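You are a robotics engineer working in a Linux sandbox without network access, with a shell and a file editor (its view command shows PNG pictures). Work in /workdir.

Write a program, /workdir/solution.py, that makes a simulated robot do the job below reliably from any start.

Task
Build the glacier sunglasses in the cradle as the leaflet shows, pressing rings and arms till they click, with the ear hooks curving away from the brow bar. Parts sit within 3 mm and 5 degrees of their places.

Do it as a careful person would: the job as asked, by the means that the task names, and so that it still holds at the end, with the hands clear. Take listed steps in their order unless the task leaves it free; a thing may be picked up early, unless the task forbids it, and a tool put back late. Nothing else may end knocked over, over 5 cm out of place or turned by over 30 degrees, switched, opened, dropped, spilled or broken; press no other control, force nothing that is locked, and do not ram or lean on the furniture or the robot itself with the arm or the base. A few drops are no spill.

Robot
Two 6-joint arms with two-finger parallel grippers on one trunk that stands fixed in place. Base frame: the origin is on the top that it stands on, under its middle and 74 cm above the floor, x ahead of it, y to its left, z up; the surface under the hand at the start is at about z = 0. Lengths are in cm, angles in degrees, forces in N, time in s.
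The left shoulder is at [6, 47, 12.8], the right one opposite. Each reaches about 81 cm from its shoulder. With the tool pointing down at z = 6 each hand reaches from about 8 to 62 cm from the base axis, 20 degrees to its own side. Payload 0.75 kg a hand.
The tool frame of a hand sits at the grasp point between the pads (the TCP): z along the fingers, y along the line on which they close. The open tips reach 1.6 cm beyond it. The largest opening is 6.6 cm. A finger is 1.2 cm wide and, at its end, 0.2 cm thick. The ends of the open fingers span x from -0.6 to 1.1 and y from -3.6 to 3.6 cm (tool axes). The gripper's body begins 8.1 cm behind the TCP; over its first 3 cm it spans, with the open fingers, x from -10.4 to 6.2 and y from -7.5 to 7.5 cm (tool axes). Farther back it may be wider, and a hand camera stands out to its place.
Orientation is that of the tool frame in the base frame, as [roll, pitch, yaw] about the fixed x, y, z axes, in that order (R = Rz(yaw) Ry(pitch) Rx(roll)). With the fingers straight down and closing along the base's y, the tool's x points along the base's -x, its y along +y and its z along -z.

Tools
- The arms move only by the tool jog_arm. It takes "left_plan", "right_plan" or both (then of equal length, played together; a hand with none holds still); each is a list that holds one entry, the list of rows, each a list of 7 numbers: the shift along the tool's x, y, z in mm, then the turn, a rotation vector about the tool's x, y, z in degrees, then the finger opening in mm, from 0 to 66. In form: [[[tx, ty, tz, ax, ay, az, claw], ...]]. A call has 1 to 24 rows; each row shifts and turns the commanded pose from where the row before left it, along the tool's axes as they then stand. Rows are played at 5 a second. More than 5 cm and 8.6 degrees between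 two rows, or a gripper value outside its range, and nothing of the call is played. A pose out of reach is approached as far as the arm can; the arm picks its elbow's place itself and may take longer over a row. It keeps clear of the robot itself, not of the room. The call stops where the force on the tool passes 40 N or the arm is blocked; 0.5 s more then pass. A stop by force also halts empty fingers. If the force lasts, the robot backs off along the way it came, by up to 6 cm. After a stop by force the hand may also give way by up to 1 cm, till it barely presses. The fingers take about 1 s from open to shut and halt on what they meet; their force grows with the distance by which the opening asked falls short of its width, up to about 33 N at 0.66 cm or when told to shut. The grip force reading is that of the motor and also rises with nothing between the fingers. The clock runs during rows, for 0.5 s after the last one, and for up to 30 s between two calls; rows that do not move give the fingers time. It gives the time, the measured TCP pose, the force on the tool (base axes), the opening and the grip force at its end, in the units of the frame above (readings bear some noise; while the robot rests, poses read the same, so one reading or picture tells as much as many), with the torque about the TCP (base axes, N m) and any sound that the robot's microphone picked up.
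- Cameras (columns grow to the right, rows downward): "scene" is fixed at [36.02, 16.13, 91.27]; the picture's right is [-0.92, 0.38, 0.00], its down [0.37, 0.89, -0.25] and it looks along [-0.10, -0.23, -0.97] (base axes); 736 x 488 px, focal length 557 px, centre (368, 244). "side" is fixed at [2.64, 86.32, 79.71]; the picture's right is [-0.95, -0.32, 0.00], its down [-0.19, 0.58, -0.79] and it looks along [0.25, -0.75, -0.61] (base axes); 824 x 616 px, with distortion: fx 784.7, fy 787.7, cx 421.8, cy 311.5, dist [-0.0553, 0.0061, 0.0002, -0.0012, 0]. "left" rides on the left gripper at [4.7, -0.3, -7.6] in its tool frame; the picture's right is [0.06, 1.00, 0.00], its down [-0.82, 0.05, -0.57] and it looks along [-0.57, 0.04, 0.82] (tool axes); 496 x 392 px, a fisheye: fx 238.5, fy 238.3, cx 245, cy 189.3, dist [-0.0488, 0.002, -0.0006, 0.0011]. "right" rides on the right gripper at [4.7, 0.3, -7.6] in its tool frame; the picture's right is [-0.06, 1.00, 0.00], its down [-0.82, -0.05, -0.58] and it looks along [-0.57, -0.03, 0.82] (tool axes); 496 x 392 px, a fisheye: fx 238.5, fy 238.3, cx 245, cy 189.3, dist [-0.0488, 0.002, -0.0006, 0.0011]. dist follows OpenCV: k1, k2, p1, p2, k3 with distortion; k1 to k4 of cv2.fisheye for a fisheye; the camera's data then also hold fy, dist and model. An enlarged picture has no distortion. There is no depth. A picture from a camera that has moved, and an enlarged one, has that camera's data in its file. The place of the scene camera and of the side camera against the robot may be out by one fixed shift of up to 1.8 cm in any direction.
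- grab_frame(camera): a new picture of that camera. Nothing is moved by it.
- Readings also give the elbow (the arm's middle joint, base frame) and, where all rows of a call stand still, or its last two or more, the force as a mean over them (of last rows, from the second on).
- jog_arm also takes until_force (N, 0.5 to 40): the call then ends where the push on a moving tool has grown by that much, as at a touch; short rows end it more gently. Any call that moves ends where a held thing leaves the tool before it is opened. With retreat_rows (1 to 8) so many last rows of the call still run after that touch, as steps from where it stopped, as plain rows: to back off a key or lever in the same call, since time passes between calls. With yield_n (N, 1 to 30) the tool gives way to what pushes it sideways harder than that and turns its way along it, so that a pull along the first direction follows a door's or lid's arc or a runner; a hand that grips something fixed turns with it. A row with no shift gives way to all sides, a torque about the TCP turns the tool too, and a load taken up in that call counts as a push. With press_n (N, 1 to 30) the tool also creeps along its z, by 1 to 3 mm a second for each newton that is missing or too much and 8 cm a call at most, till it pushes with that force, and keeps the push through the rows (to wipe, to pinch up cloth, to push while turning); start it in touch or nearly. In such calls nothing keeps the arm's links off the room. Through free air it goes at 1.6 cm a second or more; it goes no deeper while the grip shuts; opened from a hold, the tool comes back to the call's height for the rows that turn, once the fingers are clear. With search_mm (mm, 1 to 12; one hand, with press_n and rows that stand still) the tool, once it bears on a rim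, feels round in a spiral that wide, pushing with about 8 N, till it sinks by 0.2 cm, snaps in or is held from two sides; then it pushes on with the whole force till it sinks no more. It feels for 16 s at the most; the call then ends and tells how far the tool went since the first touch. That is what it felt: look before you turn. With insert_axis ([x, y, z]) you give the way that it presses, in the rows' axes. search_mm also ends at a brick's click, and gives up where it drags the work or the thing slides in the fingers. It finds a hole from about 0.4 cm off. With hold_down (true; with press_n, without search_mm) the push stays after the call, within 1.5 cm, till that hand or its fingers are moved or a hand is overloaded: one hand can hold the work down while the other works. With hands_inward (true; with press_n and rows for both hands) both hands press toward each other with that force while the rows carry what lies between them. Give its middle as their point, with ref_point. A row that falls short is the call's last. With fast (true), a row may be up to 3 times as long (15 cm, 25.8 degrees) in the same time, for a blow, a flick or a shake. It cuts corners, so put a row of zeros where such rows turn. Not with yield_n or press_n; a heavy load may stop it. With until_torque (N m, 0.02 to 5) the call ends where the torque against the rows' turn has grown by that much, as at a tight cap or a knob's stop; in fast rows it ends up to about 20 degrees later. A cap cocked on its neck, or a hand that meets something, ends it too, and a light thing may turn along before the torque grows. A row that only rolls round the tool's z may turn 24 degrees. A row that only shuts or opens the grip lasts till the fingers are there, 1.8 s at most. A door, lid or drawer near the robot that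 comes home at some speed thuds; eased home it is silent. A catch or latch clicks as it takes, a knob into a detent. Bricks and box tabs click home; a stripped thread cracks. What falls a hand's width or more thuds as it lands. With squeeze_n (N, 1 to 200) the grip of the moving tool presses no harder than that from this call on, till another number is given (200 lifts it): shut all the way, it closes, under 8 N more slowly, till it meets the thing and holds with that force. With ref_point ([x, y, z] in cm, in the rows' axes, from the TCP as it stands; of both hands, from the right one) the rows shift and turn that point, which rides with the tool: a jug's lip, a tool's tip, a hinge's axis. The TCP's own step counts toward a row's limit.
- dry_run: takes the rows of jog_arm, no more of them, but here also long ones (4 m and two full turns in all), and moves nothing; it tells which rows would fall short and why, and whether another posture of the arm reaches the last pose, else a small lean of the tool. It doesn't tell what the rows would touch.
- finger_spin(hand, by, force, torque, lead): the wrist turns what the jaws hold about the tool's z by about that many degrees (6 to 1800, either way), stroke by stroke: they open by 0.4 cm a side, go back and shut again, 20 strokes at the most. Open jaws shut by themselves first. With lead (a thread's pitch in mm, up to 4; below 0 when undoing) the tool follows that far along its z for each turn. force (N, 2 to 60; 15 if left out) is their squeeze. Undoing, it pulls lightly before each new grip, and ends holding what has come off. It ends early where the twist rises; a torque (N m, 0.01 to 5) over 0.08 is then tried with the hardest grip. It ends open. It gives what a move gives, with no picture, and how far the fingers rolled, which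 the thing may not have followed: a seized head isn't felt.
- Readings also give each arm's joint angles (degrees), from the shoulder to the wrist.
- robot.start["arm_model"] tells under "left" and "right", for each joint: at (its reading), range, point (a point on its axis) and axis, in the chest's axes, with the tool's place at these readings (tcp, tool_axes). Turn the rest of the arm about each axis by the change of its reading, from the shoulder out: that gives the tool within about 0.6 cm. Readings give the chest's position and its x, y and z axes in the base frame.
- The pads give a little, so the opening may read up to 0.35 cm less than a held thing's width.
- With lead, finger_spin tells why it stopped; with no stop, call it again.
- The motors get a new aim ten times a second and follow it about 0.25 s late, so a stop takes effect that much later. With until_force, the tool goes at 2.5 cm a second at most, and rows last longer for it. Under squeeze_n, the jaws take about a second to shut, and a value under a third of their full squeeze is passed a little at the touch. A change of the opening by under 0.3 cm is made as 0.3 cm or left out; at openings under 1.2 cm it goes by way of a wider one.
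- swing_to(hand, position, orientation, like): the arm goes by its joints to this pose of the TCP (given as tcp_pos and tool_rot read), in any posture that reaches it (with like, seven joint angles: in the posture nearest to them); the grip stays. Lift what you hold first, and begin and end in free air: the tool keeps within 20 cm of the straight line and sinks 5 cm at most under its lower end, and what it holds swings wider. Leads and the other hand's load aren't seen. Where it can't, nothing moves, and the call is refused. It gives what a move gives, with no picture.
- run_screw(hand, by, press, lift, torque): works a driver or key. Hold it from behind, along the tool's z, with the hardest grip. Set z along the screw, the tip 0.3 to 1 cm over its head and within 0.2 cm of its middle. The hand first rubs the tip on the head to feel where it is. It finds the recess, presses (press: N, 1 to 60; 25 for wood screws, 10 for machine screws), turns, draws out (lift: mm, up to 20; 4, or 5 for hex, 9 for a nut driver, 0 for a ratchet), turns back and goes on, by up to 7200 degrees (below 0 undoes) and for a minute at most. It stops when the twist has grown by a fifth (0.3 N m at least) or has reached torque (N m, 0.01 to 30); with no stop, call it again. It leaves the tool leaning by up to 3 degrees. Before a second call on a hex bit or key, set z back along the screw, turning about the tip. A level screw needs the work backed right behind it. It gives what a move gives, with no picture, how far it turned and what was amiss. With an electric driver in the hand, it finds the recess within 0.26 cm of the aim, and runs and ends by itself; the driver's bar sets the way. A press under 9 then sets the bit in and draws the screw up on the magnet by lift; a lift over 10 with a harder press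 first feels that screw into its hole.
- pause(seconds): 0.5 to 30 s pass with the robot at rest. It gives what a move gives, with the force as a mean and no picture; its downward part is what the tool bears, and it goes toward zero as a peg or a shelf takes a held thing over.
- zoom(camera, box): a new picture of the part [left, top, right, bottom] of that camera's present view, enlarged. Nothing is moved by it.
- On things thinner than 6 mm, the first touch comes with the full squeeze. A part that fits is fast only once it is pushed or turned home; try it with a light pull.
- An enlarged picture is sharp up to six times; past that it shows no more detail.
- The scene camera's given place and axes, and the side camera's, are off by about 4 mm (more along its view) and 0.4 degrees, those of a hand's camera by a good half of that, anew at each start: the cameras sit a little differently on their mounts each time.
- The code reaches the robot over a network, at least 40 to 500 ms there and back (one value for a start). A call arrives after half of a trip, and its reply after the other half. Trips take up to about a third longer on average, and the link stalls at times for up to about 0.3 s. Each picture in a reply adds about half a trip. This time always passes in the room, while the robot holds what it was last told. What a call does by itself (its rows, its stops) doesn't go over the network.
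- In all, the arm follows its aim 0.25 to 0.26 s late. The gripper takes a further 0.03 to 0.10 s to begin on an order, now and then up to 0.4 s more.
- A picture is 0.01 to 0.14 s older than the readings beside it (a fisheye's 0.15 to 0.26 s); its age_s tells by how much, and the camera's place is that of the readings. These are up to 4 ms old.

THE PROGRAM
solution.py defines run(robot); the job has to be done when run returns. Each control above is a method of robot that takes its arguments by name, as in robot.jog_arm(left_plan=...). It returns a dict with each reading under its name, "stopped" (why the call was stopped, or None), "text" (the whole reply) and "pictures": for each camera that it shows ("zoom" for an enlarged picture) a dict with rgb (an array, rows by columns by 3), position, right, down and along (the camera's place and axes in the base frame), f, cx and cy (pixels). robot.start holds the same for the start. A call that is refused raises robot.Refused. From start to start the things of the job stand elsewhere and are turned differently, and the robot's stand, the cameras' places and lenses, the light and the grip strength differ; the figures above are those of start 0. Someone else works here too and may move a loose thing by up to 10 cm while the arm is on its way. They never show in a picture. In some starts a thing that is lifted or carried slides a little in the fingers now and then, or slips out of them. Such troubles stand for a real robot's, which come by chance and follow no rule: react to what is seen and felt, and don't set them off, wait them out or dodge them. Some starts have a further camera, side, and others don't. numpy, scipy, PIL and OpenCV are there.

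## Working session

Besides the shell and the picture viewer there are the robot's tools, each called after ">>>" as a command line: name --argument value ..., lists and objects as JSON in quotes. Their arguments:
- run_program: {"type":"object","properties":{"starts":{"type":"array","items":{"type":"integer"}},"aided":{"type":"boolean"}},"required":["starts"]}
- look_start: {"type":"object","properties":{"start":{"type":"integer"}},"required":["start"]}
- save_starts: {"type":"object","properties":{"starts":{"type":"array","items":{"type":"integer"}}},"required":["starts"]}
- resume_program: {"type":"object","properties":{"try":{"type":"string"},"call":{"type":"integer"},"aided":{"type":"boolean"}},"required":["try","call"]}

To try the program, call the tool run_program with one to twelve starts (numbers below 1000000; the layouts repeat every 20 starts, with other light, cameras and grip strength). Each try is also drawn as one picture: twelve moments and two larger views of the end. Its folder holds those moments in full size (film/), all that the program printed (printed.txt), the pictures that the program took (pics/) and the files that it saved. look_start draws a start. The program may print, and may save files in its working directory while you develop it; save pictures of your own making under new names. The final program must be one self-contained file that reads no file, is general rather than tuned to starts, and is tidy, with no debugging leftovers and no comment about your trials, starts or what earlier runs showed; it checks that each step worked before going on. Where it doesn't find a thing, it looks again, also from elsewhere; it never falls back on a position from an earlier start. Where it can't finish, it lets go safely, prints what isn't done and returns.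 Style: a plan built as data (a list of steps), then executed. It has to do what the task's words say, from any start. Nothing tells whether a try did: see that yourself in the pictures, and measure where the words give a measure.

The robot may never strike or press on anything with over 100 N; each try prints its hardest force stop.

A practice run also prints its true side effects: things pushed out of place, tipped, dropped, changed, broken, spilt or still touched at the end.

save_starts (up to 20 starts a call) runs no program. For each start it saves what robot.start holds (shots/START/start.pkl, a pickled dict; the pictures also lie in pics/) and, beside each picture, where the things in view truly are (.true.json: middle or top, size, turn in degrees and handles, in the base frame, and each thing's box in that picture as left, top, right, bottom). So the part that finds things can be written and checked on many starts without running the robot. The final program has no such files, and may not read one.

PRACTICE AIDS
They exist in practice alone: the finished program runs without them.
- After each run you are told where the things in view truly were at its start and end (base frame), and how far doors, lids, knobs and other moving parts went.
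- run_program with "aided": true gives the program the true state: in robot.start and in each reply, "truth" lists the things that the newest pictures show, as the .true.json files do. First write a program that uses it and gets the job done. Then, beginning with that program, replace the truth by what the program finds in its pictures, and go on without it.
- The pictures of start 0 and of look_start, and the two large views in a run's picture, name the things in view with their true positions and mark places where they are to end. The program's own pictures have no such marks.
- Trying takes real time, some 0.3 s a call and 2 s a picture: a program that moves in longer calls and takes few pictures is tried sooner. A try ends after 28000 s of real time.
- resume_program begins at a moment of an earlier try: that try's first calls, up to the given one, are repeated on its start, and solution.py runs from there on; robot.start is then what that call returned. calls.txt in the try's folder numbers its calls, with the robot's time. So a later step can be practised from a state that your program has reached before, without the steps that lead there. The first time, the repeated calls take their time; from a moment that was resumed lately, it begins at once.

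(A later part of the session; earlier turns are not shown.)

```bash
cd /workdir && cat src/d_chain.py src/e_hand.py src/f_scene.py
```

```text
# ---------------------------------------------------------------------------
# Kinematics of one arm
# ---------------------------------------------------------------------------

JOINTS = [0, 1, 3, 4, 5, 6]    # waist, shoulder, elbow, forearm roll, wrist pitch, wrist roll


class Chain:
    """Joint angles (radians) to the tool's pose in the base frame, and back."""

    def __init__(self, start, side):
        model, chest = start['arm_model'][side], np.array(start['chest position'])
        self.zero = np.radians(model['at'])[JOINTS]
        self.limits = np.radians(model['range'])[JOINTS]
        self.points = np.array(model['point'])[JOINTS] + chest
        self.axes = unit(np.array(model['axis'])[JOINTS])
        self.tool = pose(np.array(model['tcp']) + chest, nearest_rotation(np.array(model['tool_axes']).T))
        self.wrist = apply(inv(self.tool), self.points[4])
        self.span = sum(np.linalg.norm(self.points[a] - self.points[b]) for a, b in ((1, 2), (2, 4)))

    def links(self, q):
        """How far each link has moved from where the model gives it."""
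        T, moved = pose(), []
        for point, axis, angle in zip(self.points, self.axes, q - self.zero):
            R = rot(axis * angle)
            T = T @ pose(point - R @ point, R)
            moved.append(T)
        return np.array(moved)

    def forward(self, q):
        return self.links(q)[-1] @ self.tool

    def jacobian(self, q):
        """The tool's pose, and its shift and turn (base axes) for each joint."""
        links = self.links(q)
        T = links[-1] @ self.tool
        axes = np.einsum('nij,nj->ni', links[:, :3, :3], self.axes)
        points = np.einsum('nij,nj->ni', links[:, :3, :3], self.points) + links[:, :3, 3]
        return T, np.hstack([np.cross(axes, T[:3, 3] - points), axes]).T

    def forearm(self, q):
        """A frame at the wrist whose z points away from the elbow."""
        link = self.links(q)[2]
        along, across = unit(self.points[4] - self.points[2]), self.axes[2]
        return link @ pose(self.points[4], np.column_stack([across, np.cross(along, across), along]))

    def guess(self, T):
        """Joint angles with the elbow up and the wrist bent down, as they would be if the axes met exactly."""
        shoulder, elbow, wrist = self.points[[1, 2, 4]]
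        upper, fore, reach = elbow - shoulder, wrist - elbow, apply(T, self.wrist) - shoulder
        cosine = (reach @ reach - upper @ upper - fore @ fore) / np.sqrt(4 * (upper @ upper) * (fore @ fore))
        change, R = np.zeros(6), np.eye(3)
        change[2] = np.arccos(np.clip(cosine, -1, 1)) - swing(self.axes[2], upper, fore)
        bent = upper + rot(change[2] * self.axes[2]) @ fore
        across, along = self.tool[:3, 0], self.tool[:3, 2]
        for k, rest, goal in ((0, wrist - shoulder, reach), (1, bent, reach), (2, None, None),
                              (3, along, T[:3, 2]), (4, along, T[:3, 2]), (5, across, T[:3, 0])):
            if rest is not None:
                change[k] = swing(self.axes[k], rest, R.T @ goal)
            R = R @ rot(change[k] * self.axes[k])
        return (self.zero + change + np.pi) % (2 * np.pi) - np.pi

    def inverse(self, T, near=None):
        """The joint angles for a pose; None if there are none."""
        if np.linalg.norm(apply(T, self.wrist) - self.points[1]) > self.span - 0.1:
            return None
        q = self.guess(T) if near is None else near.copy()
        for _ in range(30):
            F, J = self.jacobian(q)
            miss = np.r_[T[:3, 3] - F[:3, 3], rotvec(T[:3, :3] @ F[:3, :3].T)]
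            step = np.linalg.solve(J.T @ J + 1e-6 * np.eye(6), J.T @ miss)
            q += step * 0.5 / max(0.5, np.abs(step).max())
            if np.abs(step).max() < 3e-4:
                return q
        return None

    def strain(self, q):
        """How awkward a posture is: 0 at ease, infinite near a limit or a stretched-out joint."""
        if q is None:
            return np.inf
        room = np.degrees(np.minimum(q - self.limits[:, 0], self.limits[:, 1] - q))
        _, _, elbow, roll, pitch, _ = np.degrees(q)
        if room.min() < 7 or elbow < 21 or pitch < 14 or abs(roll) > 135:
            return np.inf
        return (max(0, 45 - elbow) / 10) ** 2 + (max(0, 35 - pitch) / 15) ** 2 + (roll / 110) ** 2
# ---------------------------------------------------------------------------
# One hand: its commands, its readings, its camera and where it truly is
# ---------------------------------------------------------------------------

WIDEST = 6.6

# Spreads of what parts a hand from its readings: the base's pose in the world, an offset
# in each joint, and a rest in the tool's frame that fades as the posture changes.
MOUNT_SPREAD = np.r_[1.5, 1.5, 0.15, np.radians([0.2, 0.2, 1.5])]
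OFFSET_SPREAD = np.radians([1.0, 1.0, 1.0, 2.5, 2.5, 2.5])
REST_SPREAD = np.r_[np.full(3, 0.12), np.radians(np.full(3, 0.5))]
REST_FADES = np.radians(60)


class Trouble(Exception):
    """Something did not go as it should; the step may be tried again."""


def read_pose(reply, side):
    angles = reply[side + '_tool_rot']
    return pose(reply[side + '_tcp_pos'], Rotation.from_euler('xyz', angles, degrees=True).as_matrix())


def camera_pose(picture):
    axes = np.column_stack([picture['right'], picture['down'], picture['along']])
    return pose(picture['position'], nearest_rotation(axes))


class Hand:
    def __init__(self, robot, side):
        self.robot, self.side = robot, side
        self.chain = Chain(robot.start, side)
        self.aim = read_pose(robot.start, side)
        self.q = np.radians(robot.start[side + '_joint angles'])[JOINTS]
        self.opening = self.width = WIDEST
        self.clicks = 0
        self.poised = False
        self.held, self.held_width = None, 0.0
        self.anchor(pose())
        self.tool = Body('tool')
        self.camera = Body('camera', None, inv(self.aim) @ camera_pose(robot.start['pictures'][side]), self.tool)
        self.first_shot = Shot(robot.start['pictures'][side], self.camera)
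        self.partner = None
        self.fingers = [Body(name, SHAPES[name], parent=self.tool, matched=False) for name in ('finger+', 'finger-')]
        self.palm = Body('palm', SHAPES['palm'], parent=self.tool, matched=False)
        self.forearm = Body('forearm', SHAPES['forearm'], matched=False)
        self.bodies = self.fingers + [self.palm, self.forearm]
        self.absorb(robot.start)

    @property
    def base(self):
        return self.mount @ twist(self.errors[:6])

    def true_pose(self, q, errors=None):
        e = self.errors if errors is None else errors
        return self.mount @ twist(e[:6]) @ self.chain.forward(q + e[6:12]) @ twist(e[12:])

    def joints(self, T, near=None):
        """The joint readings at which the tool truly has the pose T; None if it is out of reach."""
        q = self.chain.inverse(inv(self.base) @ T @ inv(twist(self.errors[12:])), near)
        return None if q is None else q - self.errors[6:12]

    def outline_at(self, q, width):
        """The shapes of the hand and its forearm, and their poses, in a posture."""
        T = self.true_pose(q)
        poses = [T @ pose((0, s * width / 2, 0)) for s in BOTH] + [T, self.base @ self.chain.forearm(q)]
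        return list(zip([body.shape for body in self.bodies], poses))

    def absorb(self, reply):
        """Take in new readings. The joint angles are coarse, and are refined by the tool's pose."""
        self.width, self.push = reply[self.side + '_grip_width'], reply[self.side + '_ft_force'][2]
        coarse = np.radians(reply[self.side + '_joint angles'])[JOINTS]
        q = self.chain.inverse(read_pose(reply, self.side), coarse)
        q = coarse if q is None else q
        keep = np.r_[np.ones(12), np.full(6, np.exp(-np.linalg.norm(q - self.q) / REST_FADES))]
        self.errors = self.errors * keep
        self.doubt = self.doubt * np.outer(keep, keep)
        self.doubt[12:, 12:] += np.diag(REST_SPREAD ** 2 * (1.005 - keep[12:] ** 2))
        self.q = q
        self.tool.local = self.true_pose(q)
        self.forearm.local = self.base @ self.chain.forearm(q)
        for finger, s in zip(self.fingers, BOTH):
            finger.local = pose((0, s * self.width / 2, 0))

    def take_in(self, reply):
        for hand in (self, self.partner):
            hand.absorb(reply)
            hand.clicks += len(re.findall(r'heard: .*(?:snap|click)', reply['text']))

    def anchor(self, board):
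        """Start afresh from a rough pose of the board in the base frame."""
        self.mount = inv(board)
        self.errors = np.zeros(18)
        self.doubt = np.diag(np.r_[MOUNT_SPREAD, OFFSET_SPREAD, 2 * REST_SPREAD] ** 2)

    def sensitivity(self):
        back = inv(self.true_pose(self.q))
        return np.column_stack([untwist(back @ self.true_pose(self.q, self.errors + 1e-4 * e)) * 1e4
                                for e in np.eye(18)])

    def expect(self):
        """Set the tool's pose and doubt to what the readings tell."""
        H = self.sensitivity()
        self.tool.local, self.tool.doubt = self.true_pose(self.q), H @ self.doubt @ H.T

    def learn(self):
        """Correct the errors by the pose and doubt that the pictures gave the tool."""
        H = self.sensitivity()
        before = H @ self.doubt @ H.T
        gain = self.doubt @ H.T @ np.linalg.inv(before)
        for _ in range(4):
            self.errors = self.errors + gain @ untwist(inv(self.true_pose(self.q)) @ self.tool.T)
        self.doubt = self.doubt - gain @ (before - self.tool.doubt) @ gain.T

    def shot(self, focus=None, radius=None):
        """A whole picture, or an enlarged one of what lies within radius of the point focus."""
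        if focus is None:
            picture = self.robot.grab_frame(camera=self.side)['pictures'][self.side]
        else:
            whole = self.first_shot
            half = whole.f[0] * np.arctan2(radius, np.linalg.norm(focus - self.camera.T[:3, 3]))
            half = np.clip(half, 42, 150)
            u, v = np.clip(whole.pixels(np.asarray(focus)), half, whole.size - half)
            box_ = [int(u - half), int(v - half), int(u + half), int(v + half)]
            picture = self.robot.zoom(camera=self.side, box=box_)['pictures']['zoom']
        return Shot(picture, self.camera)

    def play(self, aims, opening=None, **options):
        """Send the aims (base frame) as rows. Gives the reason for a stop, or None."""
        self.poised = False
        if opening is not None:
            self.opening = float(np.clip(opening, 0, WIDEST))
        aims = [T for A, B in zip([self.aim] + aims, aims) for T in line(A, B, 3.3)]
        for first in range(0, len(aims), 24):
            rows, aim = [], self.aim
            for T in aims[first:first + 24]:
                d = untwist(inv(aim) @ T)
                shift, angles = (10 * d[:3]).round(1), np.degrees(d[3:]).round(2)
                rows.append([*shift.tolist(), *angles.tolist(), 10 * self.opening])
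                aim = aim @ twist(np.r_[shift / 10, np.radians(angles)])
            reply = self.robot.jog_arm(**{self.side + '_plan': [rows]}, **options)
            self.aim = aim
            self.take_in(reply)
            if reply['stopped']:
                self.aim = read_pose(reply, self.side)
                return reply['stopped']
        return None

    def correction(self, T, point=(0, 0, 0), share=1.0):
        """The aim, changed by what the tool lacks to have the pose T; point is given in its frame."""
        q = self.joints(T, self.q)
        if q is None:
            raise Trouble('a pose is out of reach')
        now, goal = self.chain.forward(self.q), self.chain.forward(q)
        R = rot(share * rotvec(goal[:3, :3] @ now[:3, :3].T)) @ self.aim[:3, :3]
        at = apply(self.aim, point) + share * (apply(goal, point) - apply(now, point))
        return pose(at - R @ np.asarray(point, float), R)
# ---------------------------------------------------------------------------
# The scene: what stands where, kept up to date by looking
# ---------------------------------------------------------------------------

# Room (cm) that each piece of a hand keeps from things, beyond what a move asks for.
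SLACK = {SHAPES['palm']: 0.6, SHAPES['forearm']: 1.5}
HANDS_APART = 2.0


def separation(a, A, b, B, within):
    """Distance between the shapes a and b at the poses A and B, at most within."""
    V = inv(B) @ A
    if (np.abs(apply(V, a.middle) - b.middle) > b.half + np.abs(V[:3, :3]) @ a.half + within).any():
        return within
    return min(b.distance(apply(V, a.points), within).min(), a.distance(apply(inv(V), b.points), within).min())


class Scene:
    def __init__(self, robot, kinds):
        self.robot = robot
        self.hands = [Hand(robot, side) for side in ('left', 'right')]
        for hand, partner in zip(self.hands, self.hands[::-1]):
            hand.partner = partner
        self.board = Body('board', SHAPES['board'])
        self.fixtures = [self.board] + [Body(name, SHAPES[name], matched=False) for name in ('table', 'leaflet')]
        self.cradle = Body('cradle', SHAPES['cradle'], freedom=LEVEL)
        self.stock = [Body(kind, SHAPES[kind]) for kind in kinds]
        self.parts = []     # the cradle, and those of the stock whose places are known
        self.ghosts = {}    # where the others were last believed to be, to keep clear of

    def bodies(self):
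        return self.fixtures + self.parts + [body for hand in self.hands for body in hand.bodies]

    def holder(self, part):
        return next((hand for hand in self.hands if part.parent is hand.tool), None)

    def riders(self, part):
        """A part and all that sits on it."""
        return [other for other in self.stock if part in other.lineage()]

    def forget(self, part):
        for other in self.riders(part):
            if other in self.parts:
                self.parts.remove(other)
                self.ghosts[other] = Body(other.name, other.shape, other.T)

    def rest(self):
        self.hands[0].take_in(self.robot.pause(seconds=0.5))

    def look(self, hands, focus=None, radius=None):
        """Take a whole picture with each hand, and an enlarged one of the focus, and fit to them all."""
        self.rest()
        shots = [(hand, hand.shot()) for hand in hands]
        return self.study(shots + [(hand, hand.shot(focus, radius)) for hand in hands if focus is not None])

    def freeze(self, shot):
        """Keep a picture for later use, with its camera and the hands as they stand now."""
        shot.camera = Body('camera', None, shot.camera.T)
        shot.screens = [Body(body.name, body.shape, body.T) for hand in self.hands for body in hand.bodies]
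        return shot

    def study(self, shots):
        """Fit to (hand, shot) pairs; what fits badly is given more play and fitted again."""
        hands = [hand for hand in self.hands if any(hand is h for h, _ in shots)]
        free = [hand.tool for hand in hands] + self.parts
        for part in set(self.parts) - {self.cradle}:
            part.loosen(0.01, 0.15)
        kept = [(part.local, part.doubt) for part in self.parts]
        best, poor = None, []
        for widen in (0, 1, 3):
            for part, (local, doubt) in zip(self.parts, kept):
                part.local, part.doubt = local, doubt
                if part in poor:
                    part.loosen(0.12 * widen, 2.5 * widen)
            for hand in hands:
                if self.board in poor:
                    hand.doubt[12:, 12:] += np.diag(2 * widen * REST_SPREAD) ** 2
                hand.expect()
            result = fit([shot for _, shot in shots], self.bodies(), free)
            if best is None or result.hits > 1.04 * best[0].hits:
                best = result, [(body.local, body.doubt) for body in free], [hand.doubt.copy() for hand in hands]
            poor = [body for body, n in best[0].sought.items()
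                    if n >= 25 and best[0].share(body) < 0.55 and body is not self.cradle]
            if not poor:
                break
        result, poses, doubts = best
        trusted = result.hits >= 30 and result.overall >= 0.4
        for body, (local, doubt) in zip(free, poses) if trusted else zip(self.parts, kept):
            body.local, body.doubt = local, doubt
        for hand, doubt in zip(hands, doubts):
            hand.doubt = doubt
            hand.learn() if trusted else hand.expect()
        for part in self.parts:
            if trusted and result.sought[part] >= 15:
                part.missed = part.missed + 1 if result.share(part) < 0.3 else 0
        return result if trusted else Fit(result.shots)

    def jolt(self, size=1):
        """Allow for the board and the cradle having slid under a touch."""
        self.cradle.loosen(0.04 * size, 0.2 * size)
        for hand in self.hands:
            A = adjoint(inv(hand.base)) * np.r_[0.08, 0.08, 0, 0, 0, np.radians(0.2)] * size
            hand.doubt[:6, :6] += A @ A.T

    def in_sight(self, eye, focus, size, bodies):
        """Whether nothing hides what lies within size of the focus."""
        targets = focus + 0.6 * size * np.vstack([np.zeros(3), np.eye(3), -np.eye(3)[:2]])
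        distance = np.linalg.norm(focus - eye)
        for body in bodies:
            V = inv(body.T)
            if body.shape.cast(apply(V, eye), unit(targets - eye) @ V[:3, :3].T)[0].min() < distance - 3 * size:
                return False
        return True

    def clearance(self, outline, ignore=(), within=1.5):
        """Least room between the (shape, pose) pairs of an outline and the things of the scene."""
        least = within
        ghosts = [ghost for part, ghost in self.ghosts.items() if part not in self.parts]
        for body in self.fixtures + self.parts + ghosts:
            if body not in ignore and all(other.name != 'tool' for other in body.lineage()):
                B = body.T
                for shape, T in outline:
                    slack = SLACK.get(shape, 0)
                    least = min(least, separation(shape, T, body.shape, B, within + slack) - slack)
        return least

    def room(self, hand, q, width=None, within=1.5):
        """Least room around a hand and what it holds, in a posture."""
        outline = hand.outline_at(q, hand.width if width is None else width)
        moved = hand.true_pose(q) @ inv(hand.tool.T)
        outline += [(part.shape, moved @ part.T) for part in self.parts if hand.tool in part.lineage()]
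        least = self.clearance(outline, (), within)
        for body in hand.partner.bodies + [part for part in self.parts if hand.partner.tool in part.lineage()]:
            for shape, T in outline:
                least = min(least, separation(shape, T, body.shape, body.T, within + HANDS_APART) - HANDS_APART)
        return least
```

```bash
cd /workdir && cat src/g_motion.py src/h_grasps.py
```

```text
# ---------------------------------------------------------------------------
# Moving: long ways through free air, and short ones with care
# ---------------------------------------------------------------------------

# How far (degrees) each joint's aim can lie below and above its reading in free air.
FREE_LAG = np.radians([[-0.4, -1.9, -1.0, -0.7, -1.0, -0.7], [0.4, 0.9, 1.0, 0.7, 1.0, 0.7]])
SAG = 0.5        # cm by which the aim is kept above a way, as the arm hangs below it
BERTH = 1.3      # cm of room kept on long ways
RUN_UP = 1.8     # cm of slow way in which the joints take up their play
TOUCH = 7.5      # N of upward force that the reading passes only when the tool has met something
STIFFNESS = 13   # N by which it grows for each cm that the aim then gains on the tool
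MOST_LEAD = 4.0  # cm by which the aim may ever gain on the tool


def check(hand, stopped):
    """Raise the trouble that a move's stop or the fingers' width tells of."""
    for each in (hand, hand.partner):
        if each.held is not None and (each.width < each.held_width - 0.25 or 'left the tool' in (stopped or '')):
            raise Trouble(f'the {each.held.name} slipped out of the {each.side} hand')
    if stopped:
        raise Trouble(f'the {hand.side} hand was stopped: {stopped}')


def sweep(hand, a, b):
    """Postures from a to b, evenly in the joints and close enough together for rows."""
    coarse = [hand.true_pose(q) for q in np.linspace(a, b, 7)]
    distance, angle = np.max([gap(A, B) for A, B in zip(coarse, coarse[1:])], axis=0) * 6
    return list(np.linspace(a, b, 1 + max(1, int(np.ceil(max(distance / 2.2, angle / 7)))))[1:])


def straight(hand, a, b):
    """Postures from a to b that keep the tool on a straight line."""
    postures = [hand.joints(T, a) for T in line(hand.true_pose(a), hand.true_pose(b), 1.5)]
    return sweep(hand, a, b) if any(q is None for q in postures) else postures


def raised(hand, q, height, backward):
    """A posture with the tool at least at that height: straight up or back along the fingers, as it can be reached."""
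    T = hand.true_pose(q)
    rise, up = height - T[2, 3], T[:3, 2] / min(T[2, 2], -0.5) if backward else Z
    inward = unit((apply(hand.base, hand.chain.points[1]) - T[:3, 3]) * (1, 1, 0))
    for pull in (0, 0.2, 0.4, 0.8, 1.4) if rise > 0.5 else ():
        above = hand.joints(shifted(T, rise * (up + pull * inward)), q)
        if np.isfinite(hand.chain.strain(above)):
            return above
    return q


def roundabout(hand, goal, free):
    """Legs found by growing a tree of random steps from each end till the two can be joined."""
    random, trees = np.random.default_rng(0), ([[hand.q]], [[goal]])
    for k in range(600):
        tree, other = trees[k % 2], trees[1 - k % 2]
        way = tree[random.integers(len(tree))]
        T, size = hand.true_pose(way[-1]), random.uniform(0.3, 1)
        T = shifted(T, size * random.normal((0, 0, 4), 5)) @ pose(R=rot(size * random.normal(0, 0.25, 3)))
        q = hand.joints(T, way[-1])
        if np.isfinite(hand.chain.strain(q)) and free(sweep(hand, way[-1], q)):
            tree.append(way + [q])
            rest = min(other, key=lambda w: np.abs(w[-1] - q)[:3].sum() + 0.1 * random.random())
            if free(sweep(hand, q, rest[-1])):
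                stops = (tree[-1] + rest[::-1])[::1 - 2 * (k % 2)]
                return [sweep(hand, a, b) for a, b in zip(stops, stops[1:])]
    return None


def find_way(scene, hand, goal):
    """Legs (lists of postures) that lead low to the goal without touching anything; None if none do."""
    ends = [(hand.true_pose(q)[:3, 3], scene.room(hand, q) - 0.1) for q in (hand.q, goal)]

    def free(postures, berth=BERTH):
        for q in postures:
            at = hand.true_pose(q)[:3, 3]
            if scene.room(hand, q) < min(berth, *[room + 0.15 * np.linalg.norm(at - end) for end, room in ends]):
                return False
        return True

    low = min(end[2] for end, _ in ends)
    for rise, backward in itertools.product((0, 2, 4, 7, 10, 14, 18, 23, 29), (False, True)):
        stops = [hand.q, *[raised(hand, q, low + rise, backward) for q in (hand.q, goal)], goal]
        legs = [way(hand, a, b) for way, a, b in zip((straight, sweep, straight), stops, stops[1:]) if a is not b]
        if all(map(free, legs)):
            return legs
    return roundabout(hand, goal, lambda postures: free(postures, 0.7 * BERTH))


def travel(scene, hand, T):
    goal = hand.joints(T)
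    legs = None if goal is None else find_way(scene, hand, goal)
    if legs is None:
        raise Trouble(f'there is no free way for the {hand.side} hand')
    for leg in legs:
        aims = [shifted(hand.chain.forward(q), SAG * Z) for q in leg]
        check(hand, hand.play(aims + aims[-1:]))
        aimed = hand.chain.inverse(hand.aim, hand.q)
        if aimed is not None:
            hand.aim = hand.chain.forward(hand.q + np.clip(aimed - hand.q, *FREE_LAG))


def nudge(hand, T, stride):
    """Move the aim by what the tool lacks to have the pose T."""
    check(hand, hand.play(line(hand.aim, hand.correction(T), stride)))


def lack(hand, T, point=(0, 0, 0), back=Z):
    """What a point of the tool lacks to be where it is at the pose T: sideways, backward, and the angle."""
    miss = apply(T, point) - apply(hand.tool.T, point)
    return np.linalg.norm(np.cross(miss, back)), miss @ back, gap(hand.tool.T, T)[1]


def settle(hand, T, within=0.1, height=0.15, point=(0, 0, 0), back=Z, tries=7):
    """Come in on the pose T by the same slow way, each time aiming off by what was missed.

    Friction then holds every joint back alike, so a move that goes on from here keeps its line.
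    """
    for attempt in range(tries):
        aside, ahead, angle = lack(hand, T, point, back)
        if hand.poised and aside < within and abs(ahead) < height and angle < 1.0:
            return True
        share = 1.0 if attempt < 2 else max(0.45, 1.5 / attempt) if aside < 0.15 else 0.9
        aim = hand.correction(T, point, share)
        top = shifted(aim, RUN_UP * hand.base[:3, :3].T @ back)
        way_out, way_in = line(hand.aim, top, 0.45), line(top, aim, 0.13)
        for aims in [way_out + way_in] if len(way_out + way_in) <= 24 else [way_out, way_in]:
            check(hand, hand.play(aims))
        if hand.push > TOUCH + 3:
            raise Trouble(f'something holds the {hand.side} hand up')
        hand.poised = True
    aside, ahead, _ = lack(hand, T, point, back)
    return aside < within and abs(ahead) < height


def advance(hand, way, distance, step=0.25, firm=TOUCH, track=None):
    """Go so far along a way, by the readings, steering toward the line through the pose track if one is given.

    Tells whether the tool got there, and did not halt under the force firm.
    """
    start, aimed, gone = hand.tool.T[:3, 3], 0.0, 0.0
    while gone < distance - 0.04:
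        T, more = hand.tool.T, np.clip(distance - gone, 0.4 * step, step)
        if track is not None:
            T = blend(T, shifted(track, (T - track)[:3, 3] @ way * way), 0.6)
        nudge(hand, shifted(T, more * way), 0.08 if way[2] < 0 else 0.25)
        aimed, before, gone = aimed + more, gone, (hand.tool.T[:3, 3] - start) @ way
        if aimed - gone > MOST_LEAD or hand.push > firm and gone - before < 0.6 * more:
            return False
    return True


def ease(hand):
    """Take back the force with which the tool presses down."""
    if hand.push > 5:
        nudge(hand, shifted(hand.tool.T, (hand.push - 4) / STIFFNESS * Z), 0.15)


def draw(hand, distance, way=Z, step=0.7):
    """Draw the tool out along a straight line."""
    if not advance(hand, way, distance, step, np.inf, hand.tool.T):
        raise Trouble(f'something holds the {hand.side} hand down')


def extricate(scene, hand):
    """Draw the hand on till it and what it holds are clear of everything."""
    for _ in range(8):
        if scene.room(hand, hand.q) > 0.25:
            return
        draw(hand, 1.5, Z if hand.held else -hand.tool.T[:3, 2])


def set_opening(hand, opening, **options):
    poised = hand.poised
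    hand.play([hand.aim] * 2, opening, **options)
    hand.poised = poised


def spread(scene, hand):
    """Open the empty fingers as far as gives them the most room."""
    best = scene.room(hand, hand.q), hand.opening
    for opening in np.arange(WIDEST, hand.opening, -0.4)[::-1]:
        room = scene.room(hand, hand.q, opening)
        if room < best[0] - 0.1:
            break
        best = max(best[0], room), opening
    if best[1] > hand.opening:
        set_opening(hand, best[1])


def vantage(scene, hand, focus, across=None, size=1.0, unlike=()):
    """A free pose with a clear view of the focus, if need be across another line of sight."""
    offers = []
    for yaw, lean, distance in itertools.product(range(0, 360, 20), (0, 20, 35, 50), (7, 10, 14, 19)):
        T = pose(focus, tool_axes(yaw, lean)) @ pose((0, 0, -distance - size))
        sight = unit(focus - apply(T, hand.camera.local[:3, 3]))
        slant = 0 if across is None else 4 * (sight @ across) ** 2
        offers.append((distance / 10 + slant + sum(3 * max(0, sight @ u) ** 8 for u in unlike), T))
    best, others = (np.inf, None), [body for body in scene.bodies() if body not in hand.bodies]
    for cost, T in sorted(offers, key=lambda offer: offer[0]):
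        if cost > best[0]:
            break
        q = hand.joints(T)
        cost += hand.chain.strain(q)
        if cost < best[0] and scene.room(hand, q, WIDEST, within=2.5) > 2.0:
            eye = apply(T, hand.camera.local[:3, 3])
            if scene.in_sight(eye, focus, min(size, 1.5), others):
                best = cost, T
    return best[1]
# ---------------------------------------------------------------------------
# Grasps, and routes by which a part gets to its place
# ---------------------------------------------------------------------------

BACK_OFF = 3.5    # cm from which a grasp is approached, and to which the hand withdraws
DETOUR = 4.0      # cost of setting a part down on its way, or of passing it to the other hand
LAY_DOWN = [(-12, 6), (-12, -6)]    # bare table in front of the board
MEET = np.array([-13.0, 0.0, 15.0])    # where the hands meet; higher up if they face each other


@dataclass(eq=False)
class Grasp:
    """The tool's pose in a part's frame, the part's width between the pads, and their squeeze (N)."""
    pose: np.ndarray
    width: float
    cost: float = 0.0
    squeeze: float = 15.0
    spare: float = 1.2    # cm by which the fingers open wider than the part
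    feel: bool = False    # the fingertips go down till they touch
    flat: bool = False    # the pads lie on flat faces, and so set the part square to them

    @property
    def freedom(self):
        return np.array([1, 0.1, 1, 0.08, 1, 0.08] if self.flat else [1, 0.5, 1, 1, 1, 1])

    @property
    def opening(self):
        return min(WIDEST, self.width + self.spare)

    @property
    def wide(self):
        return min(WIDEST, self.width + 2.4 * BERTH)


def pinches(at, width, bite, yaws, leans, cost=0.0, **how):
    """Grasps whose pads meet the point at, bite (cm) from their ends, closing across each yaw."""
    return [Grasp(pose(at, tool_axes(yaw, lean)) @ pose((-0.07, 0, bite - FINGERTIP)), width,
                  cost + (lean / 45) ** 2 + (lean < 0), **how) for yaw in yaws for lean in leans]


def nips(at, width, rest, yaws, leans=(0, 12, 24, 36, -12, -24)):
    """Grasps of a lying part by the very ends of the fingers, which reach down to the point at."""
    return [Grasp(pose(R=rest.T) @ pose(rest @ at + 0.53 * abs(np.sin(np.radians(lean))) * Z, tool_axes(yaw, lean))
                  @ pose((-0.07, 0, -FINGERTIP)), width, 2.0 + (lean / 25) ** 2, 8.0, feel=True)
            for yaw in yaws for lean in leans]


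def from_below(grasps):
    """The same grasps for a part that lies overturned; their points are given as it then lies."""
    return [replace(grasp, pose=pose(R=OVERTURNED) @ grasp.pose) for grasp in grasps]


def rim_pinches(z):
    """Grasps across either rim of the frame, at the height z."""
    return [grasp for s in BOTH for skew in (0, 15, -15, 35, 50)
            for grasp in pinches((0, s * RIM_Y, z), 5.5, 0.33, (s * skew + 90, s * skew - 90), (0, 12, 24, -12),
                                 abs(skew) / 15, squeeze=25.0)]


ACROSS_X, ACROSS_Y, ALL_ROUND = (90, -90), (0, 180), range(0, 360, 20)
LEANS = (0, 15, 28, 40, 52, -20, -40)
SIDES = {1: FLAT, -1: FLAT.T}
HOOK_NIPS = [(-1.1, 3.88, 0.53, 30), (-1.63, 4.1, 0.49, 15), (-0.29, 3.08, 0.59, 60), (0, 0.7, 0.86, 90)]
GRASPS = {
    'frame': rim_pinches(0.35) + from_below(rim_pinches(-0.2)),
    'lens': pinches((0, 0, 0.1), 4.5, 0.25, ALL_ROUND, (0, 12, 24)) + nips((0, 0, 0), 4.5, UPRIGHT, ALL_ROUND, (0,)),
    'ring': (pinches((0, 0, 0.42), 5.28, 0.27, ALL_ROUND, (0, 12, 24))
             + nips((0, 0, 0.33), 4.56, OVERTURNED, ALL_ROUND, (0,))),
    'arm': (pinches((0, 0, 4.2), 0.39, 0.8, ACROSS_Y, LEANS, squeeze=33.0, spare=1.4, flat=True)
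            + pinches((0, 0, 4.2), 0.89, 0.8, ACROSS_X, LEANS, 1.5, squeeze=33.0, flat=True)
            + [g for s in BOTH for g in nips((0, -0.19 * s, 1.8), 0.89, SIDES[s], ACROSS_X)]),
    'shield': (pinches((0, 0, 2.3), 0.9, 0.6, ACROSS_Y, LEANS, flat=True)
               + pinches((0, 0, 2.55), 0.9, 0.35, ACROSS_Y, LEANS, 1.2, spare=0.55, flat=True)
               + [g for s in BOTH for g in nips((0, 0.11 * s, 0.7), 1.39, SIDES[s], ACROSS_X)]),
    'hook': (pinches((0, 0, 1.4), 0.65, 0.6, ACROSS_Y, LEANS, flat=True)
             + pinches((0, 0, 1.3), 0.86, 0.5, ACROSS_X, (40, 52, -40), 0.8)
             + [g for s in BOTH for x, z, width, yaw in HOOK_NIPS
                for g in nips((x, -0.3 * s, z), width, SIDES[s], (yaw * s, 180 + yaw * s))]),
}
# Fingertips that pass just over the rim and meet a lens that is perched on it.
LENS_SWEEPS = pinches((0, 0, RIM_TOP - LIP_TOP + 0.03), 4.5, 0.0, range(0, 360, 10), (0,), spare=1.7)
# Hard grips for a lens that has to be pulled free.
LENS_TUGS = [grasp for bite in (0.3, 0.22, 0.14) for grasp in pinches(
    (0, 0, 0.1), 4.5, bite, range(0, 360, 10), (0, 12, 24, 36), 20 * (0.3 - bite), squeeze=33.0)]
# For each part: the turns about its upright axis that leave it as it was, how much an error
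# in that turn weighs against a tilt, and how far (cm) it is lifted straight up when taken.
SAME = {'frame': (0,), 'lens': ALL_ROUND, 'ring': ALL_ROUND, 'arm': (0, 180), 'shield': (0, 180), 'hook': (0,)}
YAW_WEIGHT = {'frame': 1, 'lens': 0, 'ring': 0, 'arm': 1, 'shield': 1, 'hook': 2}
LIFT = {'frame': 1.5, 'lens': 1.0, 'ring': 1.0, 'arm': 3.3, 'shield': 2.0, 'hook': 1.8}


@dataclass(eq=False)
class Seat:
    """A place for a part in a host's frame, which it enters from mouth (cm) above."""
    host: Body
    local: np.ndarray
    mouth: float = 0.0
    drop: float = 0.0     # cm above it at which the part is let go

    def at(self, height=0.0):
        return self.host.T @ shifted(self.local, height * Z)

    @property
    def up(self):
        return self.host.T[:3, 2]


@dataclass(eq=False)
class Meeting:
    """A pose in the air at which the other hand takes a part over, and its grasp."""
    pose: np.ndarray
    grasp: Grasp


@dataclass
class Leg:
    """One carry: the hand takes the part with the grasp and brings it to a Seat or a Meeting."""
    cost: float = np.inf
    hand: Hand = None
    grasp: Grasp = None
    end: object = None


def backed(T, distance=BACK_OFF):
    return T @ pose((0, 0, -distance))


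def jaws(T, width):
    pieces = {'finger+': width / 2, 'finger-': -width / 2, 'palm': 0}
    return [(SHAPES[name], T @ pose((0, y, 0))) for name, y in pieces.items()]


def apart(one, other):
    """Least room between two hands, each given by its jaws."""
    return min(separation(a, A, b, B, 2.0) - SLACK.get(a, 0) - SLACK.get(b, 0) for a, A in one for b, B in other)


class Planner:
    """Finds the hands, grasps and halts by which one part can be taken to a seat."""

    def __init__(self, scene, part, failed=()):
        self.scene, self.part, self.known = scene, part, {}
        self.holds = [(hand, grasp) for hand in scene.hands for grasp in GRASPS[part.name]]
        self.failed = failed

    def cost(self, hand, grasp, P, rise):
        """Cost of the grasp with the part at P, where it has to move up or down by rise (cm)."""
        T = P @ grasp.pose
        key = hand.side, rise, grasp.width, (T.round(2) + 0.0).tobytes()
            self.known[key] = self.judge(hand, grasp, T, rise) if T[2, 2] < -0.45 else np.inf

    def judge(self, hand, grasp, T, rise):
        postures = [hand.joints(T)]
        for other in (backed(T), shifted(T, rise * Z)):
            if np.isinf(hand.chain.strain(postures[-1])):
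                return np.inf
            postures.append(hand.joints(other, postures[0]))
        cost = max(map(hand.chain.strain, postures))
        closest = -0.2 if grasp.feel else -0.03
        for q, least, width in zip(postures, (closest, 0.3, 0.0), (grasp.opening, grasp.wide, grasp.opening)):
            if np.isinf(cost):
                break
            room = self.scene.clearance(hand.outline_at(q, width), [self.part], 0.8)
            cost += np.inf if room < least else 0.8 - room
        return cost

    def takes(self, P, holds=None):
        """What it costs to take the part from P, for each of the holds that can."""
        lift = LIFT[self.part.name]
        costs = {(hand, grasp): grasp.cost + 1.5 * self.failed.count(grasp) + self.cost(hand, grasp, P, lift)
                 for hand, grasp in (self.holds if holds is None else holds)}
        return {hold: cost for hold, cost in costs.items() if np.isfinite(cost)}

    def best(self, P, takes, ahead):
        """The cheapest leg from P to one of the seats in ahead, which tells what each costs from there on."""
        best = Leg()
        for (hand, grasp), first in sorted(takes.items(), key=lambda take: take[1]):
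            for seat, rest in ahead.items():
                cost = first + rest + gap(P, seat.at())[1] / 180
                if cost < best.cost:
                    cost += self.cost(hand, grasp, seat.at(seat.drop), seat.mouth + 3.3)
                    best = Leg(cost, hand, grasp, seat) if cost < best.cost else best
        return best

    def halts(self):
        """Free seats at which the part can be left for a while."""
        part, board = self.part, self.scene.board
        seats = [Seat(board, pose(at), mouth) for at, mouth in STANDS.get(part.name, ()) if mouth > 0.5]
        rests = {'arm': [*SIDES.values()], 'hook': [*SIDES.values()], 'shield': [UPRIGHT, *SIDES.values()]}
        for rest, yaw, spot in itertools.product(rests.get(part.name, [UPRIGHT]), range(0, 360, 30), LAY_DOWN):
            R = turn(Z, yaw) @ rest
            at = np.r_[spot - (R @ part.shape.middle)[:2], -(part.shape.corners @ R[2]).min()]
            if self.scene.clearance([(part.shape, pose(at + Z, R))], [part]) > 0.5:
                seats.append(Seat(board, pose(at, R)))
        others = [other.T[:3, 3] for other in self.scene.parts if other is not part]
        return [seat for seat in seats if all(np.linalg.norm(seat.local[:3, 3] - at) > 3 for at in others)]

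    def meeting(self, hand, giving, taking):
        """Cost and pose of passing the part on from the hand's grasp to its partner's."""
        A, B = giving.pose, taking.pose
        angle = angle_between(A[:3, 2], B[:3, 2])
        if angle < 70:
            return np.inf, None
        room = min(apart(jaws(A, giving.opening), jaws(B, taking.opening)),
                   apart(jaws(A, giving.width), jaws(backed(B), taking.wide)))
        if room < 0.2 or apart(jaws(A, giving.width), jaws(B, taking.width)) < 0.1:
            return np.inf, None
        across = unit(B[:3, 2] - A[:3, 2]) * (1 if hand.side == 'left' else -1)
        down = unit(A[:3, 2] + B[:3, 2] + 1e-3 * A[:3, 0])
        best, at = (np.inf, None), MEET + np.interp(angle, (140, 160), (0, 12)) * Z
        for lean in (0, 20, 40, 60):
            P = pose(at, turn(Y, -lean) @ nearest_rotation(np.array([np.cross(down, across), across, -down])))
            cost = 1.5 * max(0.0, 0.7 - room)
            for each, T in ((hand, P @ A), (hand.partner, P @ B), (hand.partner, P @ backed(B))):
                q = each.joints(T)
                cost += each.chain.strain(q)
                if cost < best[0] and self.scene.clearance(each.outline_at(q, WIDEST), [self.part]) < BERTH:
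                    cost = np.inf
            best = (cost, P) if cost < best[0] else best
        return best

    def pass_on(self, takes, ahead, limit):
        """The cheapest leg that ends with the part in the other hand, if it costs less than limit."""
        best = Leg(limit)
        for partner, taking in self.holds:
            rest = self.best(self.part.T, {(partner, taking): taking.cost + DETOUR}, ahead).cost
            for (hand, giving), first in sorted(takes.items(), key=lambda take: take[1]):
                if hand is not partner and first + rest < best.cost:
                    cost, P = self.meeting(hand, giving, taking)
                    if first + rest + cost < best.cost:
                        best = Leg(first + rest + cost, hand, giving, Meeting(P, taking))
        return best

    def first_leg(self, goals, holder=None):
        """The first leg of the cheapest route to one of the goals (seats, each with a cost)."""
        if holder is None:
            takes = self.takes(self.part.T)
        else:
            takes = {(holder, Grasp(inv(self.part.local), holder.held_width)): 0.0}
        best = self.best(self.part.T, takes, goals)
        if best.cost > DETOUR + 1.5 + min(takes.values(), default=np.inf):
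            ahead = dict(goals)
            useful = [hold for hold in self.holds if self.best(self.part.T, {hold: 0.0}, goals).hand]
            for seat in self.halts():
                ahead[seat] = DETOUR + self.best(seat.at(), self.takes(seat.at(), useful), goals).cost
            best = self.best(self.part.T, takes, ahead)
            passing = self.pass_on(takes, ahead, best.cost)
            best = passing if passing.hand else best
            if best.hand is None and holder is None:
                best = self.best(self.part.T, takes, dict.fromkeys(ahead, 0.0))
        return best
```

```bash
cd /workdir && cat src/i_finder.py
```

```text
# ---------------------------------------------------------------------------
# Finding things whose places are not known, by their colours and silhouettes
# ---------------------------------------------------------------------------

GROUNDS = {'table': 0.0, 'wood': BOARD_TOP, 'mat': MAT_TOP}
LIGHTS = np.array([0.5, 0.65, 0.82, 1.0, 1.25])
BENCH = np.array([(-26, -42), (17, 42)])    # the corners of the part of the table that is searched


def grid(us, vs):
    return np.stack(np.meshgrid(us, vs), axis=-1).astype(float)


def wood_on(shot, ground):
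    """For points of the table's plane: 0.5 where the picture shows wood, -0.5 where not, 0 where it is dark."""
    uv = shot.pixels(np.dstack([ground, np.full(ground.shape[:2], BOARD_TOP)]))
    logs = np.log(shot.colours(uv) + DARK)
    lit = shot.shows(uv) & (np.abs(ground - (30, 0)) < (25, 45)).all(2)
    if not lit.any():
        return np.zeros(lit.shape)
    lit &= logs.mean(2) > np.percentile(logs.mean(2)[lit], 80) - 0.9
    warmth = logs[..., 0] - logs[..., 2]
    return (np.clip((warmth - np.percentile(warmth[lit], 30)) / 0.4, 0, 1) - 0.5) * lit


def board_in(shots):
    """The board's pose in the base frame, by matching its plan to the wood that the pictures show."""
    xs, ys = np.arange(0, 61), np.arange(-50, 51)
    wood = sum(wood_on(shot, grid(xs, ys)) for shot in shots)
    best = -np.inf, None
    for yaw in range(0, 360, 2):
        x, y = np.moveaxis(grid(*2 * [np.arange(-34, 35)]) @ turn(Z, yaw)[:2, :2], 2, 0)
        off_board = np.maximum(np.abs(x - 2.5) - 10, np.abs(y) - 27)
        off_wood = np.maximum(off_board, np.minimum(4.5 - np.abs(x), 9 - np.abs(y)))
        plan = np.clip(-off_wood, -1, 1) * np.clip(4 - off_board, 0, 1)
        match = cv2.filter2D(wood, -1, plan, borderType=cv2.BORDER_CONSTANT)
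        row, column = np.unravel_index(match.argmax(), match.shape)
        if match.max() > best[0]:
            best = match.max(), pose((xs[column], ys[row], 0), turn(Z, yaw))
    return best[1]


def misfit(logs, material):
    """How unlike a material the log colours are, in the light and with the sheen that suit best."""
    colour = np.array(COLOURS[material])
    sheens = [0] if material in GROUNDS else [0, 0.1 * colour.max(), 0.25 * colour.max()]
    d = logs[:, None] - np.log([light * colour + sheen + DARK for light in LIGHTS for sheen in sheens])
    brighter = d.mean(2, keepdims=True)
    return (((d - brighter) / 0.08) ** 2 + (brighter / 0.4) ** 2).sum(2).min(1)


class Evidence:
    """For each cell of a picture, from -1 to 1: whether a material lies where bare ground is expected."""

    def __init__(self, shot, material, bodies, cell):
        self.shot, self.cell = shot, cell
        columns, rows = shot.size // cell
        colours = cv2.resize(shot.rgb[:rows * cell, :columns * cell], (columns, rows), interpolation=cv2.INTER_AREA)
        uv = ((grid(range(columns), range(rows)) + 0.5) * cell - 0.5).reshape(-1, 2)
        depth, _, expected = shot.cast(bodies + shot.screens, uv)
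        self.hits = apply(shot.camera.T, shot.rays(uv) * np.minimum(depth, 1e3)[:, None])
        bare = np.any([(expected == MATERIALS.index(m)) & (np.abs(self.hits[:, 2] - z) < 0.01)
                       for m, z in GROUNDS.items()], axis=0) & shot.shows(uv)
        bare = cv2.erode(bare.reshape(rows, columns).astype(np.uint8), np.ones((3, 3))).ravel() > 0
        self.map = np.zeros((rows, columns), np.float32)
        if bare.any():
            colours = colours.reshape(-1, 3)[bare] + 1
            colours *= np.median(np.array([*COLOURS.values()])[expected[bare]] / colours, axis=0)
            logs = np.log(colours + DARK)
            rivals = [m for m in (*GROUNDS, 'yellow', 'brown', 'red', 'grey', 'glass') if m != material]
            odds = np.min([misfit(logs, m) for m in rivals], axis=0).clip(max=40) - misfit(logs, material)
            self.map.ravel()[bare] = np.clip(odds / 4, -1, 1)

    def patches(self):
        """Area (square cm) and middle of each patch of the material on the bench."""
        count, labels = cv2.connectedComponents(cv2.dilate((self.map > 0.5).astype(np.uint8), np.ones((3, 3))))
        eye, found = self.shot.camera.T[:3, 3], []
        for k in range(1, count):
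            hits = self.hits[((labels == k) & (self.map > 0.5)).ravel()]
            middle = hits.mean(0)
            if ((middle[:2] > BENCH[0]) & (middle[:2] < BENCH[1])).all():
                area = len(hits) * (self.cell * np.linalg.norm(middle - eye) / self.shot.f[0]) ** 2
                found.append((area, middle + 0.8 * unit(eye - middle)))
        return found

    def under(self, clouds, grain):
        """For each cloud of points, the evidence (square cm) within its silhouette."""
        pixels = grain * self.shot.f[0] / np.linalg.norm(clouds[0, 0] - self.shot.camera.T[:3, 3])
        size = np.maximum(np.array(self.map.shape[::-1]) * self.cell / pixels, 4).astype(int)
        coarse = np.pad(cv2.resize(self.map, size, interpolation=cv2.INTER_AREA), 1)
        at = (self.shot.pixels(clouds) + 0.5) * size / self.cell / self.map.shape[::-1]
        at = np.clip(at + 1, 0, size + 1).astype(int)
        cells = np.sort(at[..., 1] * coarse.shape[1] + at[..., 0], axis=1)
        return (coarse.ravel()[cells] * (np.diff(cells, axis=1, prepend=-1) > 0)).sum(1) * grain ** 2


def filling(shape, random, count=700):
    """Points spread through a shape, and the grain at which they cover it."""
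    P = shape.middle + shape.half * random.uniform(-1, 1, (20000, 3))
    P = P[shape.distance(P, 0.01) < 0]
    return P[:count] - shape.middle, (8 * shape.half.prod() * len(P) / 20000 / 300) ** (1 / 3)


def guesses(part, evidences, around, spread):
    """(Evidence, pose) for the part near a point, the best first: random poses, each bettered by small changes."""
    random = np.random.default_rng(0)
    points, grain = filling(part.shape, random)

    def scores(R, at):
        clouds = np.einsum('nij,kj->nki', R, points) + at[:, None]
        sunk = np.maximum(floor_height(at) - clouds[..., 2].min(1), 0)
        return sum(evidence.under(clouds, grain) for evidence in evidences) - 3 * sunk

    found = []
    for rest in RESTS[part.name]:
        R = Rotation.from_rotvec(random.uniform(0, 2 * np.pi, (1500, 1)) * Z).as_matrix() @ rest
        at = around + random.normal(0, spread, (1500, 3))
        at[:, 2] = floor_height(at) - (points @ rest[2]).min() + random.choice([0, 0, 0, 1, 2], 1500)
        best = np.argsort(-scores(R, at))[:10]
        R, at = R[best], at[best]
        for size in np.geomspace(1, 0.15, 12):
            change = size * random.normal(0, (0.4, 0.4, 0.25, 0.07, 0.07, 0.25), (10, 24, 6))
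            change[:, 0] = 0
            R = Rotation.from_rotvec(change[..., 3:].reshape(-1, 3)).as_matrix() @ np.repeat(R, 24, axis=0)
            at = (at[:, None] + change[..., :3]).reshape(-1, 3)
            score = scores(R, at)
            best = score.reshape(10, 24).argmax(1) + 24 * np.arange(10)
            R, at, score = R[best], at[best], score[best]
        found += [(s, pose(p - r @ part.shape.middle, r)) for s, r, p in zip(score, R, at)]
    return sorted(found, key=lambda guess: -guess[0])


def floor_height(at):
    """Height of the cradle, the board or the bare table under points."""
    board = SHAPES['board']
    on_board = (np.abs(at[..., :2] - board.middle[:2]) < board.half[:2]).all(-1)
    return np.maximum(BOARD_TOP * on_board, MAT_TOP * (np.abs(at[..., :2]) < (4.5, 9)).all(-1))


def fallen(part):
    """The pose of a part that has come straight down."""
    return shifted(part.T, min(0, floor_height(part.middle) + 1.2 - apply(part.T, part.shape.corners)[:, 2].min()) * Z)


def lookout(hand, x, y, yaw, lean, distance):
    """A pose of the left hand that points at (x, y) on the table, or its mirror image for the right."""
    side = 1 if hand.side == 'left' else -1
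    return backed(pose((x, side * y, 0), tool_axes(side * yaw, lean)), distance)


HOME = (-4, 27, -35, 10, 21)
LOOKOUTS = [(7, 12, -15, 20, 24), (4, 8, -65, 30, 24), (-12, 14, -30, 0, 26), (5, 26, -10, 15, 24)]


def post(scene, hand, place=HOME):
    """Send an empty hand to its home or to a lookout."""
    T = lookout(hand, *place)
    if hand.held is None and np.greater(gap(hand.tool.T, T), (2.5, 10)).any():
        travel(scene, hand, T)
        set_opening(hand, WIDEST)


def find_board(scene):
    """Tie both hands to the board: roughly by the fixed camera, then each by its own."""
    for attempt, place in enumerate(LOOKOUTS):
        pictures = [scene.robot.grab_frame(camera=name)['pictures'][name]
                    for name in ('scene', 'left', 'right')[:3 if attempt else 1]]
        board = board_in([Shot(picture, Body('camera', None, camera_pose(picture))) for picture in pictures])
        for hand in scene.hands:
            hand.anchor(board)
        scene.look(scene.hands)
        if all([scene.look([hand]).sees(scene.board, 0.45, 50) for hand in scene.hands]):
            return
        for hand in scene.hands:
            travel(scene, hand, lookout(hand, *place[:-1], 30))
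    raise Trouble('the board is not to be seen')


def calibrate(scene, hand):
    """Find how the camera sits on the hand, by the fingers that it sees."""
    camera, views, fits = hand.camera, [], []
    for opening in (WIDEST, 1.6):
        set_opening(hand, opening)
        scene.rest()
        fingers = [Body(finger.name, finger.shape, finger.local, hand.tool) for finger in hand.fingers]
        views.append((hand.shot(hand.tool.T[:3, 3], 5), fingers))
    set_opening(hand, WIDEST)
    for start in [camera.local @ pose((x, 0, z)) for x in (0, 0.35, -0.35) for z in (0, 0.6, -0.6, 1.2, -1.2)]:
        camera.local, shares = start, []
        for play, (shot, fingers) in zip((0.2, 0.03), views):
            camera.loosen(play, play, afresh=not shares)
            shares += map(fit([shot], fingers, [camera], spacing=5).share, fingers)
        fits.append((np.mean(shares), camera.local))
    share, camera.local = max(fits, key=lambda found: found[0])
    if share < 0.5:
        raise Trouble(f'the {hand.side} camera does not show the fingers')


def span(part):
    """Radius within which a part is looked at."""
    return np.linalg.norm(part.shape.half) + 1


def views_of(scene, focus, size):
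    """Pictures of a place from two sides."""
    shots, sights = [], []
    for hand in sorted(2 * scene.hands, key=lambda h: np.linalg.norm(lookout(h, *HOME)[:3, 3] - focus)):
        if len(shots) < 2 and hand.held is None:
            post(scene, hand.partner)
            T = vantage(scene, hand, focus, size=size, unlike=sights)
            if T is not None:
                travel(scene, hand, T)
                set_opening(hand, WIDEST)
                scene.look([hand])
                shots.append(scene.freeze(scene.look([hand], focus, size + 2).shots[-1]))
                sights.append(unit(focus - hand.camera.T[:3, 3]))
    return shots


def examine(scene, part, focus, hints=()):
    """Look closely at a place and give the part the pose that fits best there. Gives the pictures, if one fits."""
    shots = views_of(scene, focus, span(part) - 1)
    scene.forget(part)
    if not shots:
        return None
    known, poses = scene.fixtures + scene.parts, []
    evidences = [Evidence(shot, MATERIALS[part.shape.material[0]], known, 3) for shot in shots]
    for _, T in guesses(part, evidences, focus, 0.8):
        alike = [gap(T, other)[1] for other in poses if angle_between(T[:3, 2], other[:3, 2]) < 40]
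        if len(poses) < 6 and len(alike) < 2 and min(alike, default=180) > 30:
            poses.append(T)
    part.put([*hints, *poses][0])
    seen = refit(shots, known + scene.riders(part), part, hints[1:], poses)
    twin = any(other.name == part.name and np.linalg.norm(other.middle - part.middle) < 0.3 for other in known)
    if seen.hits < 30 or seen.overall < 0.6 or twin:
        return None
    part.loosen(0.05, 0.5)
    scene.parts += scene.riders(part)
    return shots


def search(scene, part, hints=()):
    """Find a part: first at the poses hinted at, then anywhere on the bench, from one lookout after another.

    Gives close pictures of it.
    """
    if part.missed > 1:
        scene.forget(part)
    close = hints and examine(scene, part, apply(hints[0], part.shape.middle), hints)
    if close:
        return close
    for place in LOOKOUTS:
        for hand in scene.hands:
            post(scene, hand, place)
        shots, known = map(scene.freeze, scene.look(scene.hands).shots), scene.fixtures + scene.parts
        evidences = [Evidence(shot, MATERIALS[part.shape.material[0]], known, 1) for shot in shots]
        seeds = []
        for area, at in sorted((patch for e in evidences for patch in e.patches()), key=lambda patch: -patch[0]):
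            if area > 0.3 and len(seeds) < 5 and all(np.linalg.norm(at - seed) > span(part) - 1 for seed in seeds):
                seeds.append(at)
        finds = [guesses(part, evidences, seed, 0.25 * span(part))[0] for seed in seeds]
        for score, T in sorted(finds, key=lambda find: -find[0])[:3]:
            close = score > 0.5 and examine(scene, part, apply(T, part.shape.middle))
            if close:
                return close
    raise Trouble(f'a {part.name} is not to be found')
```

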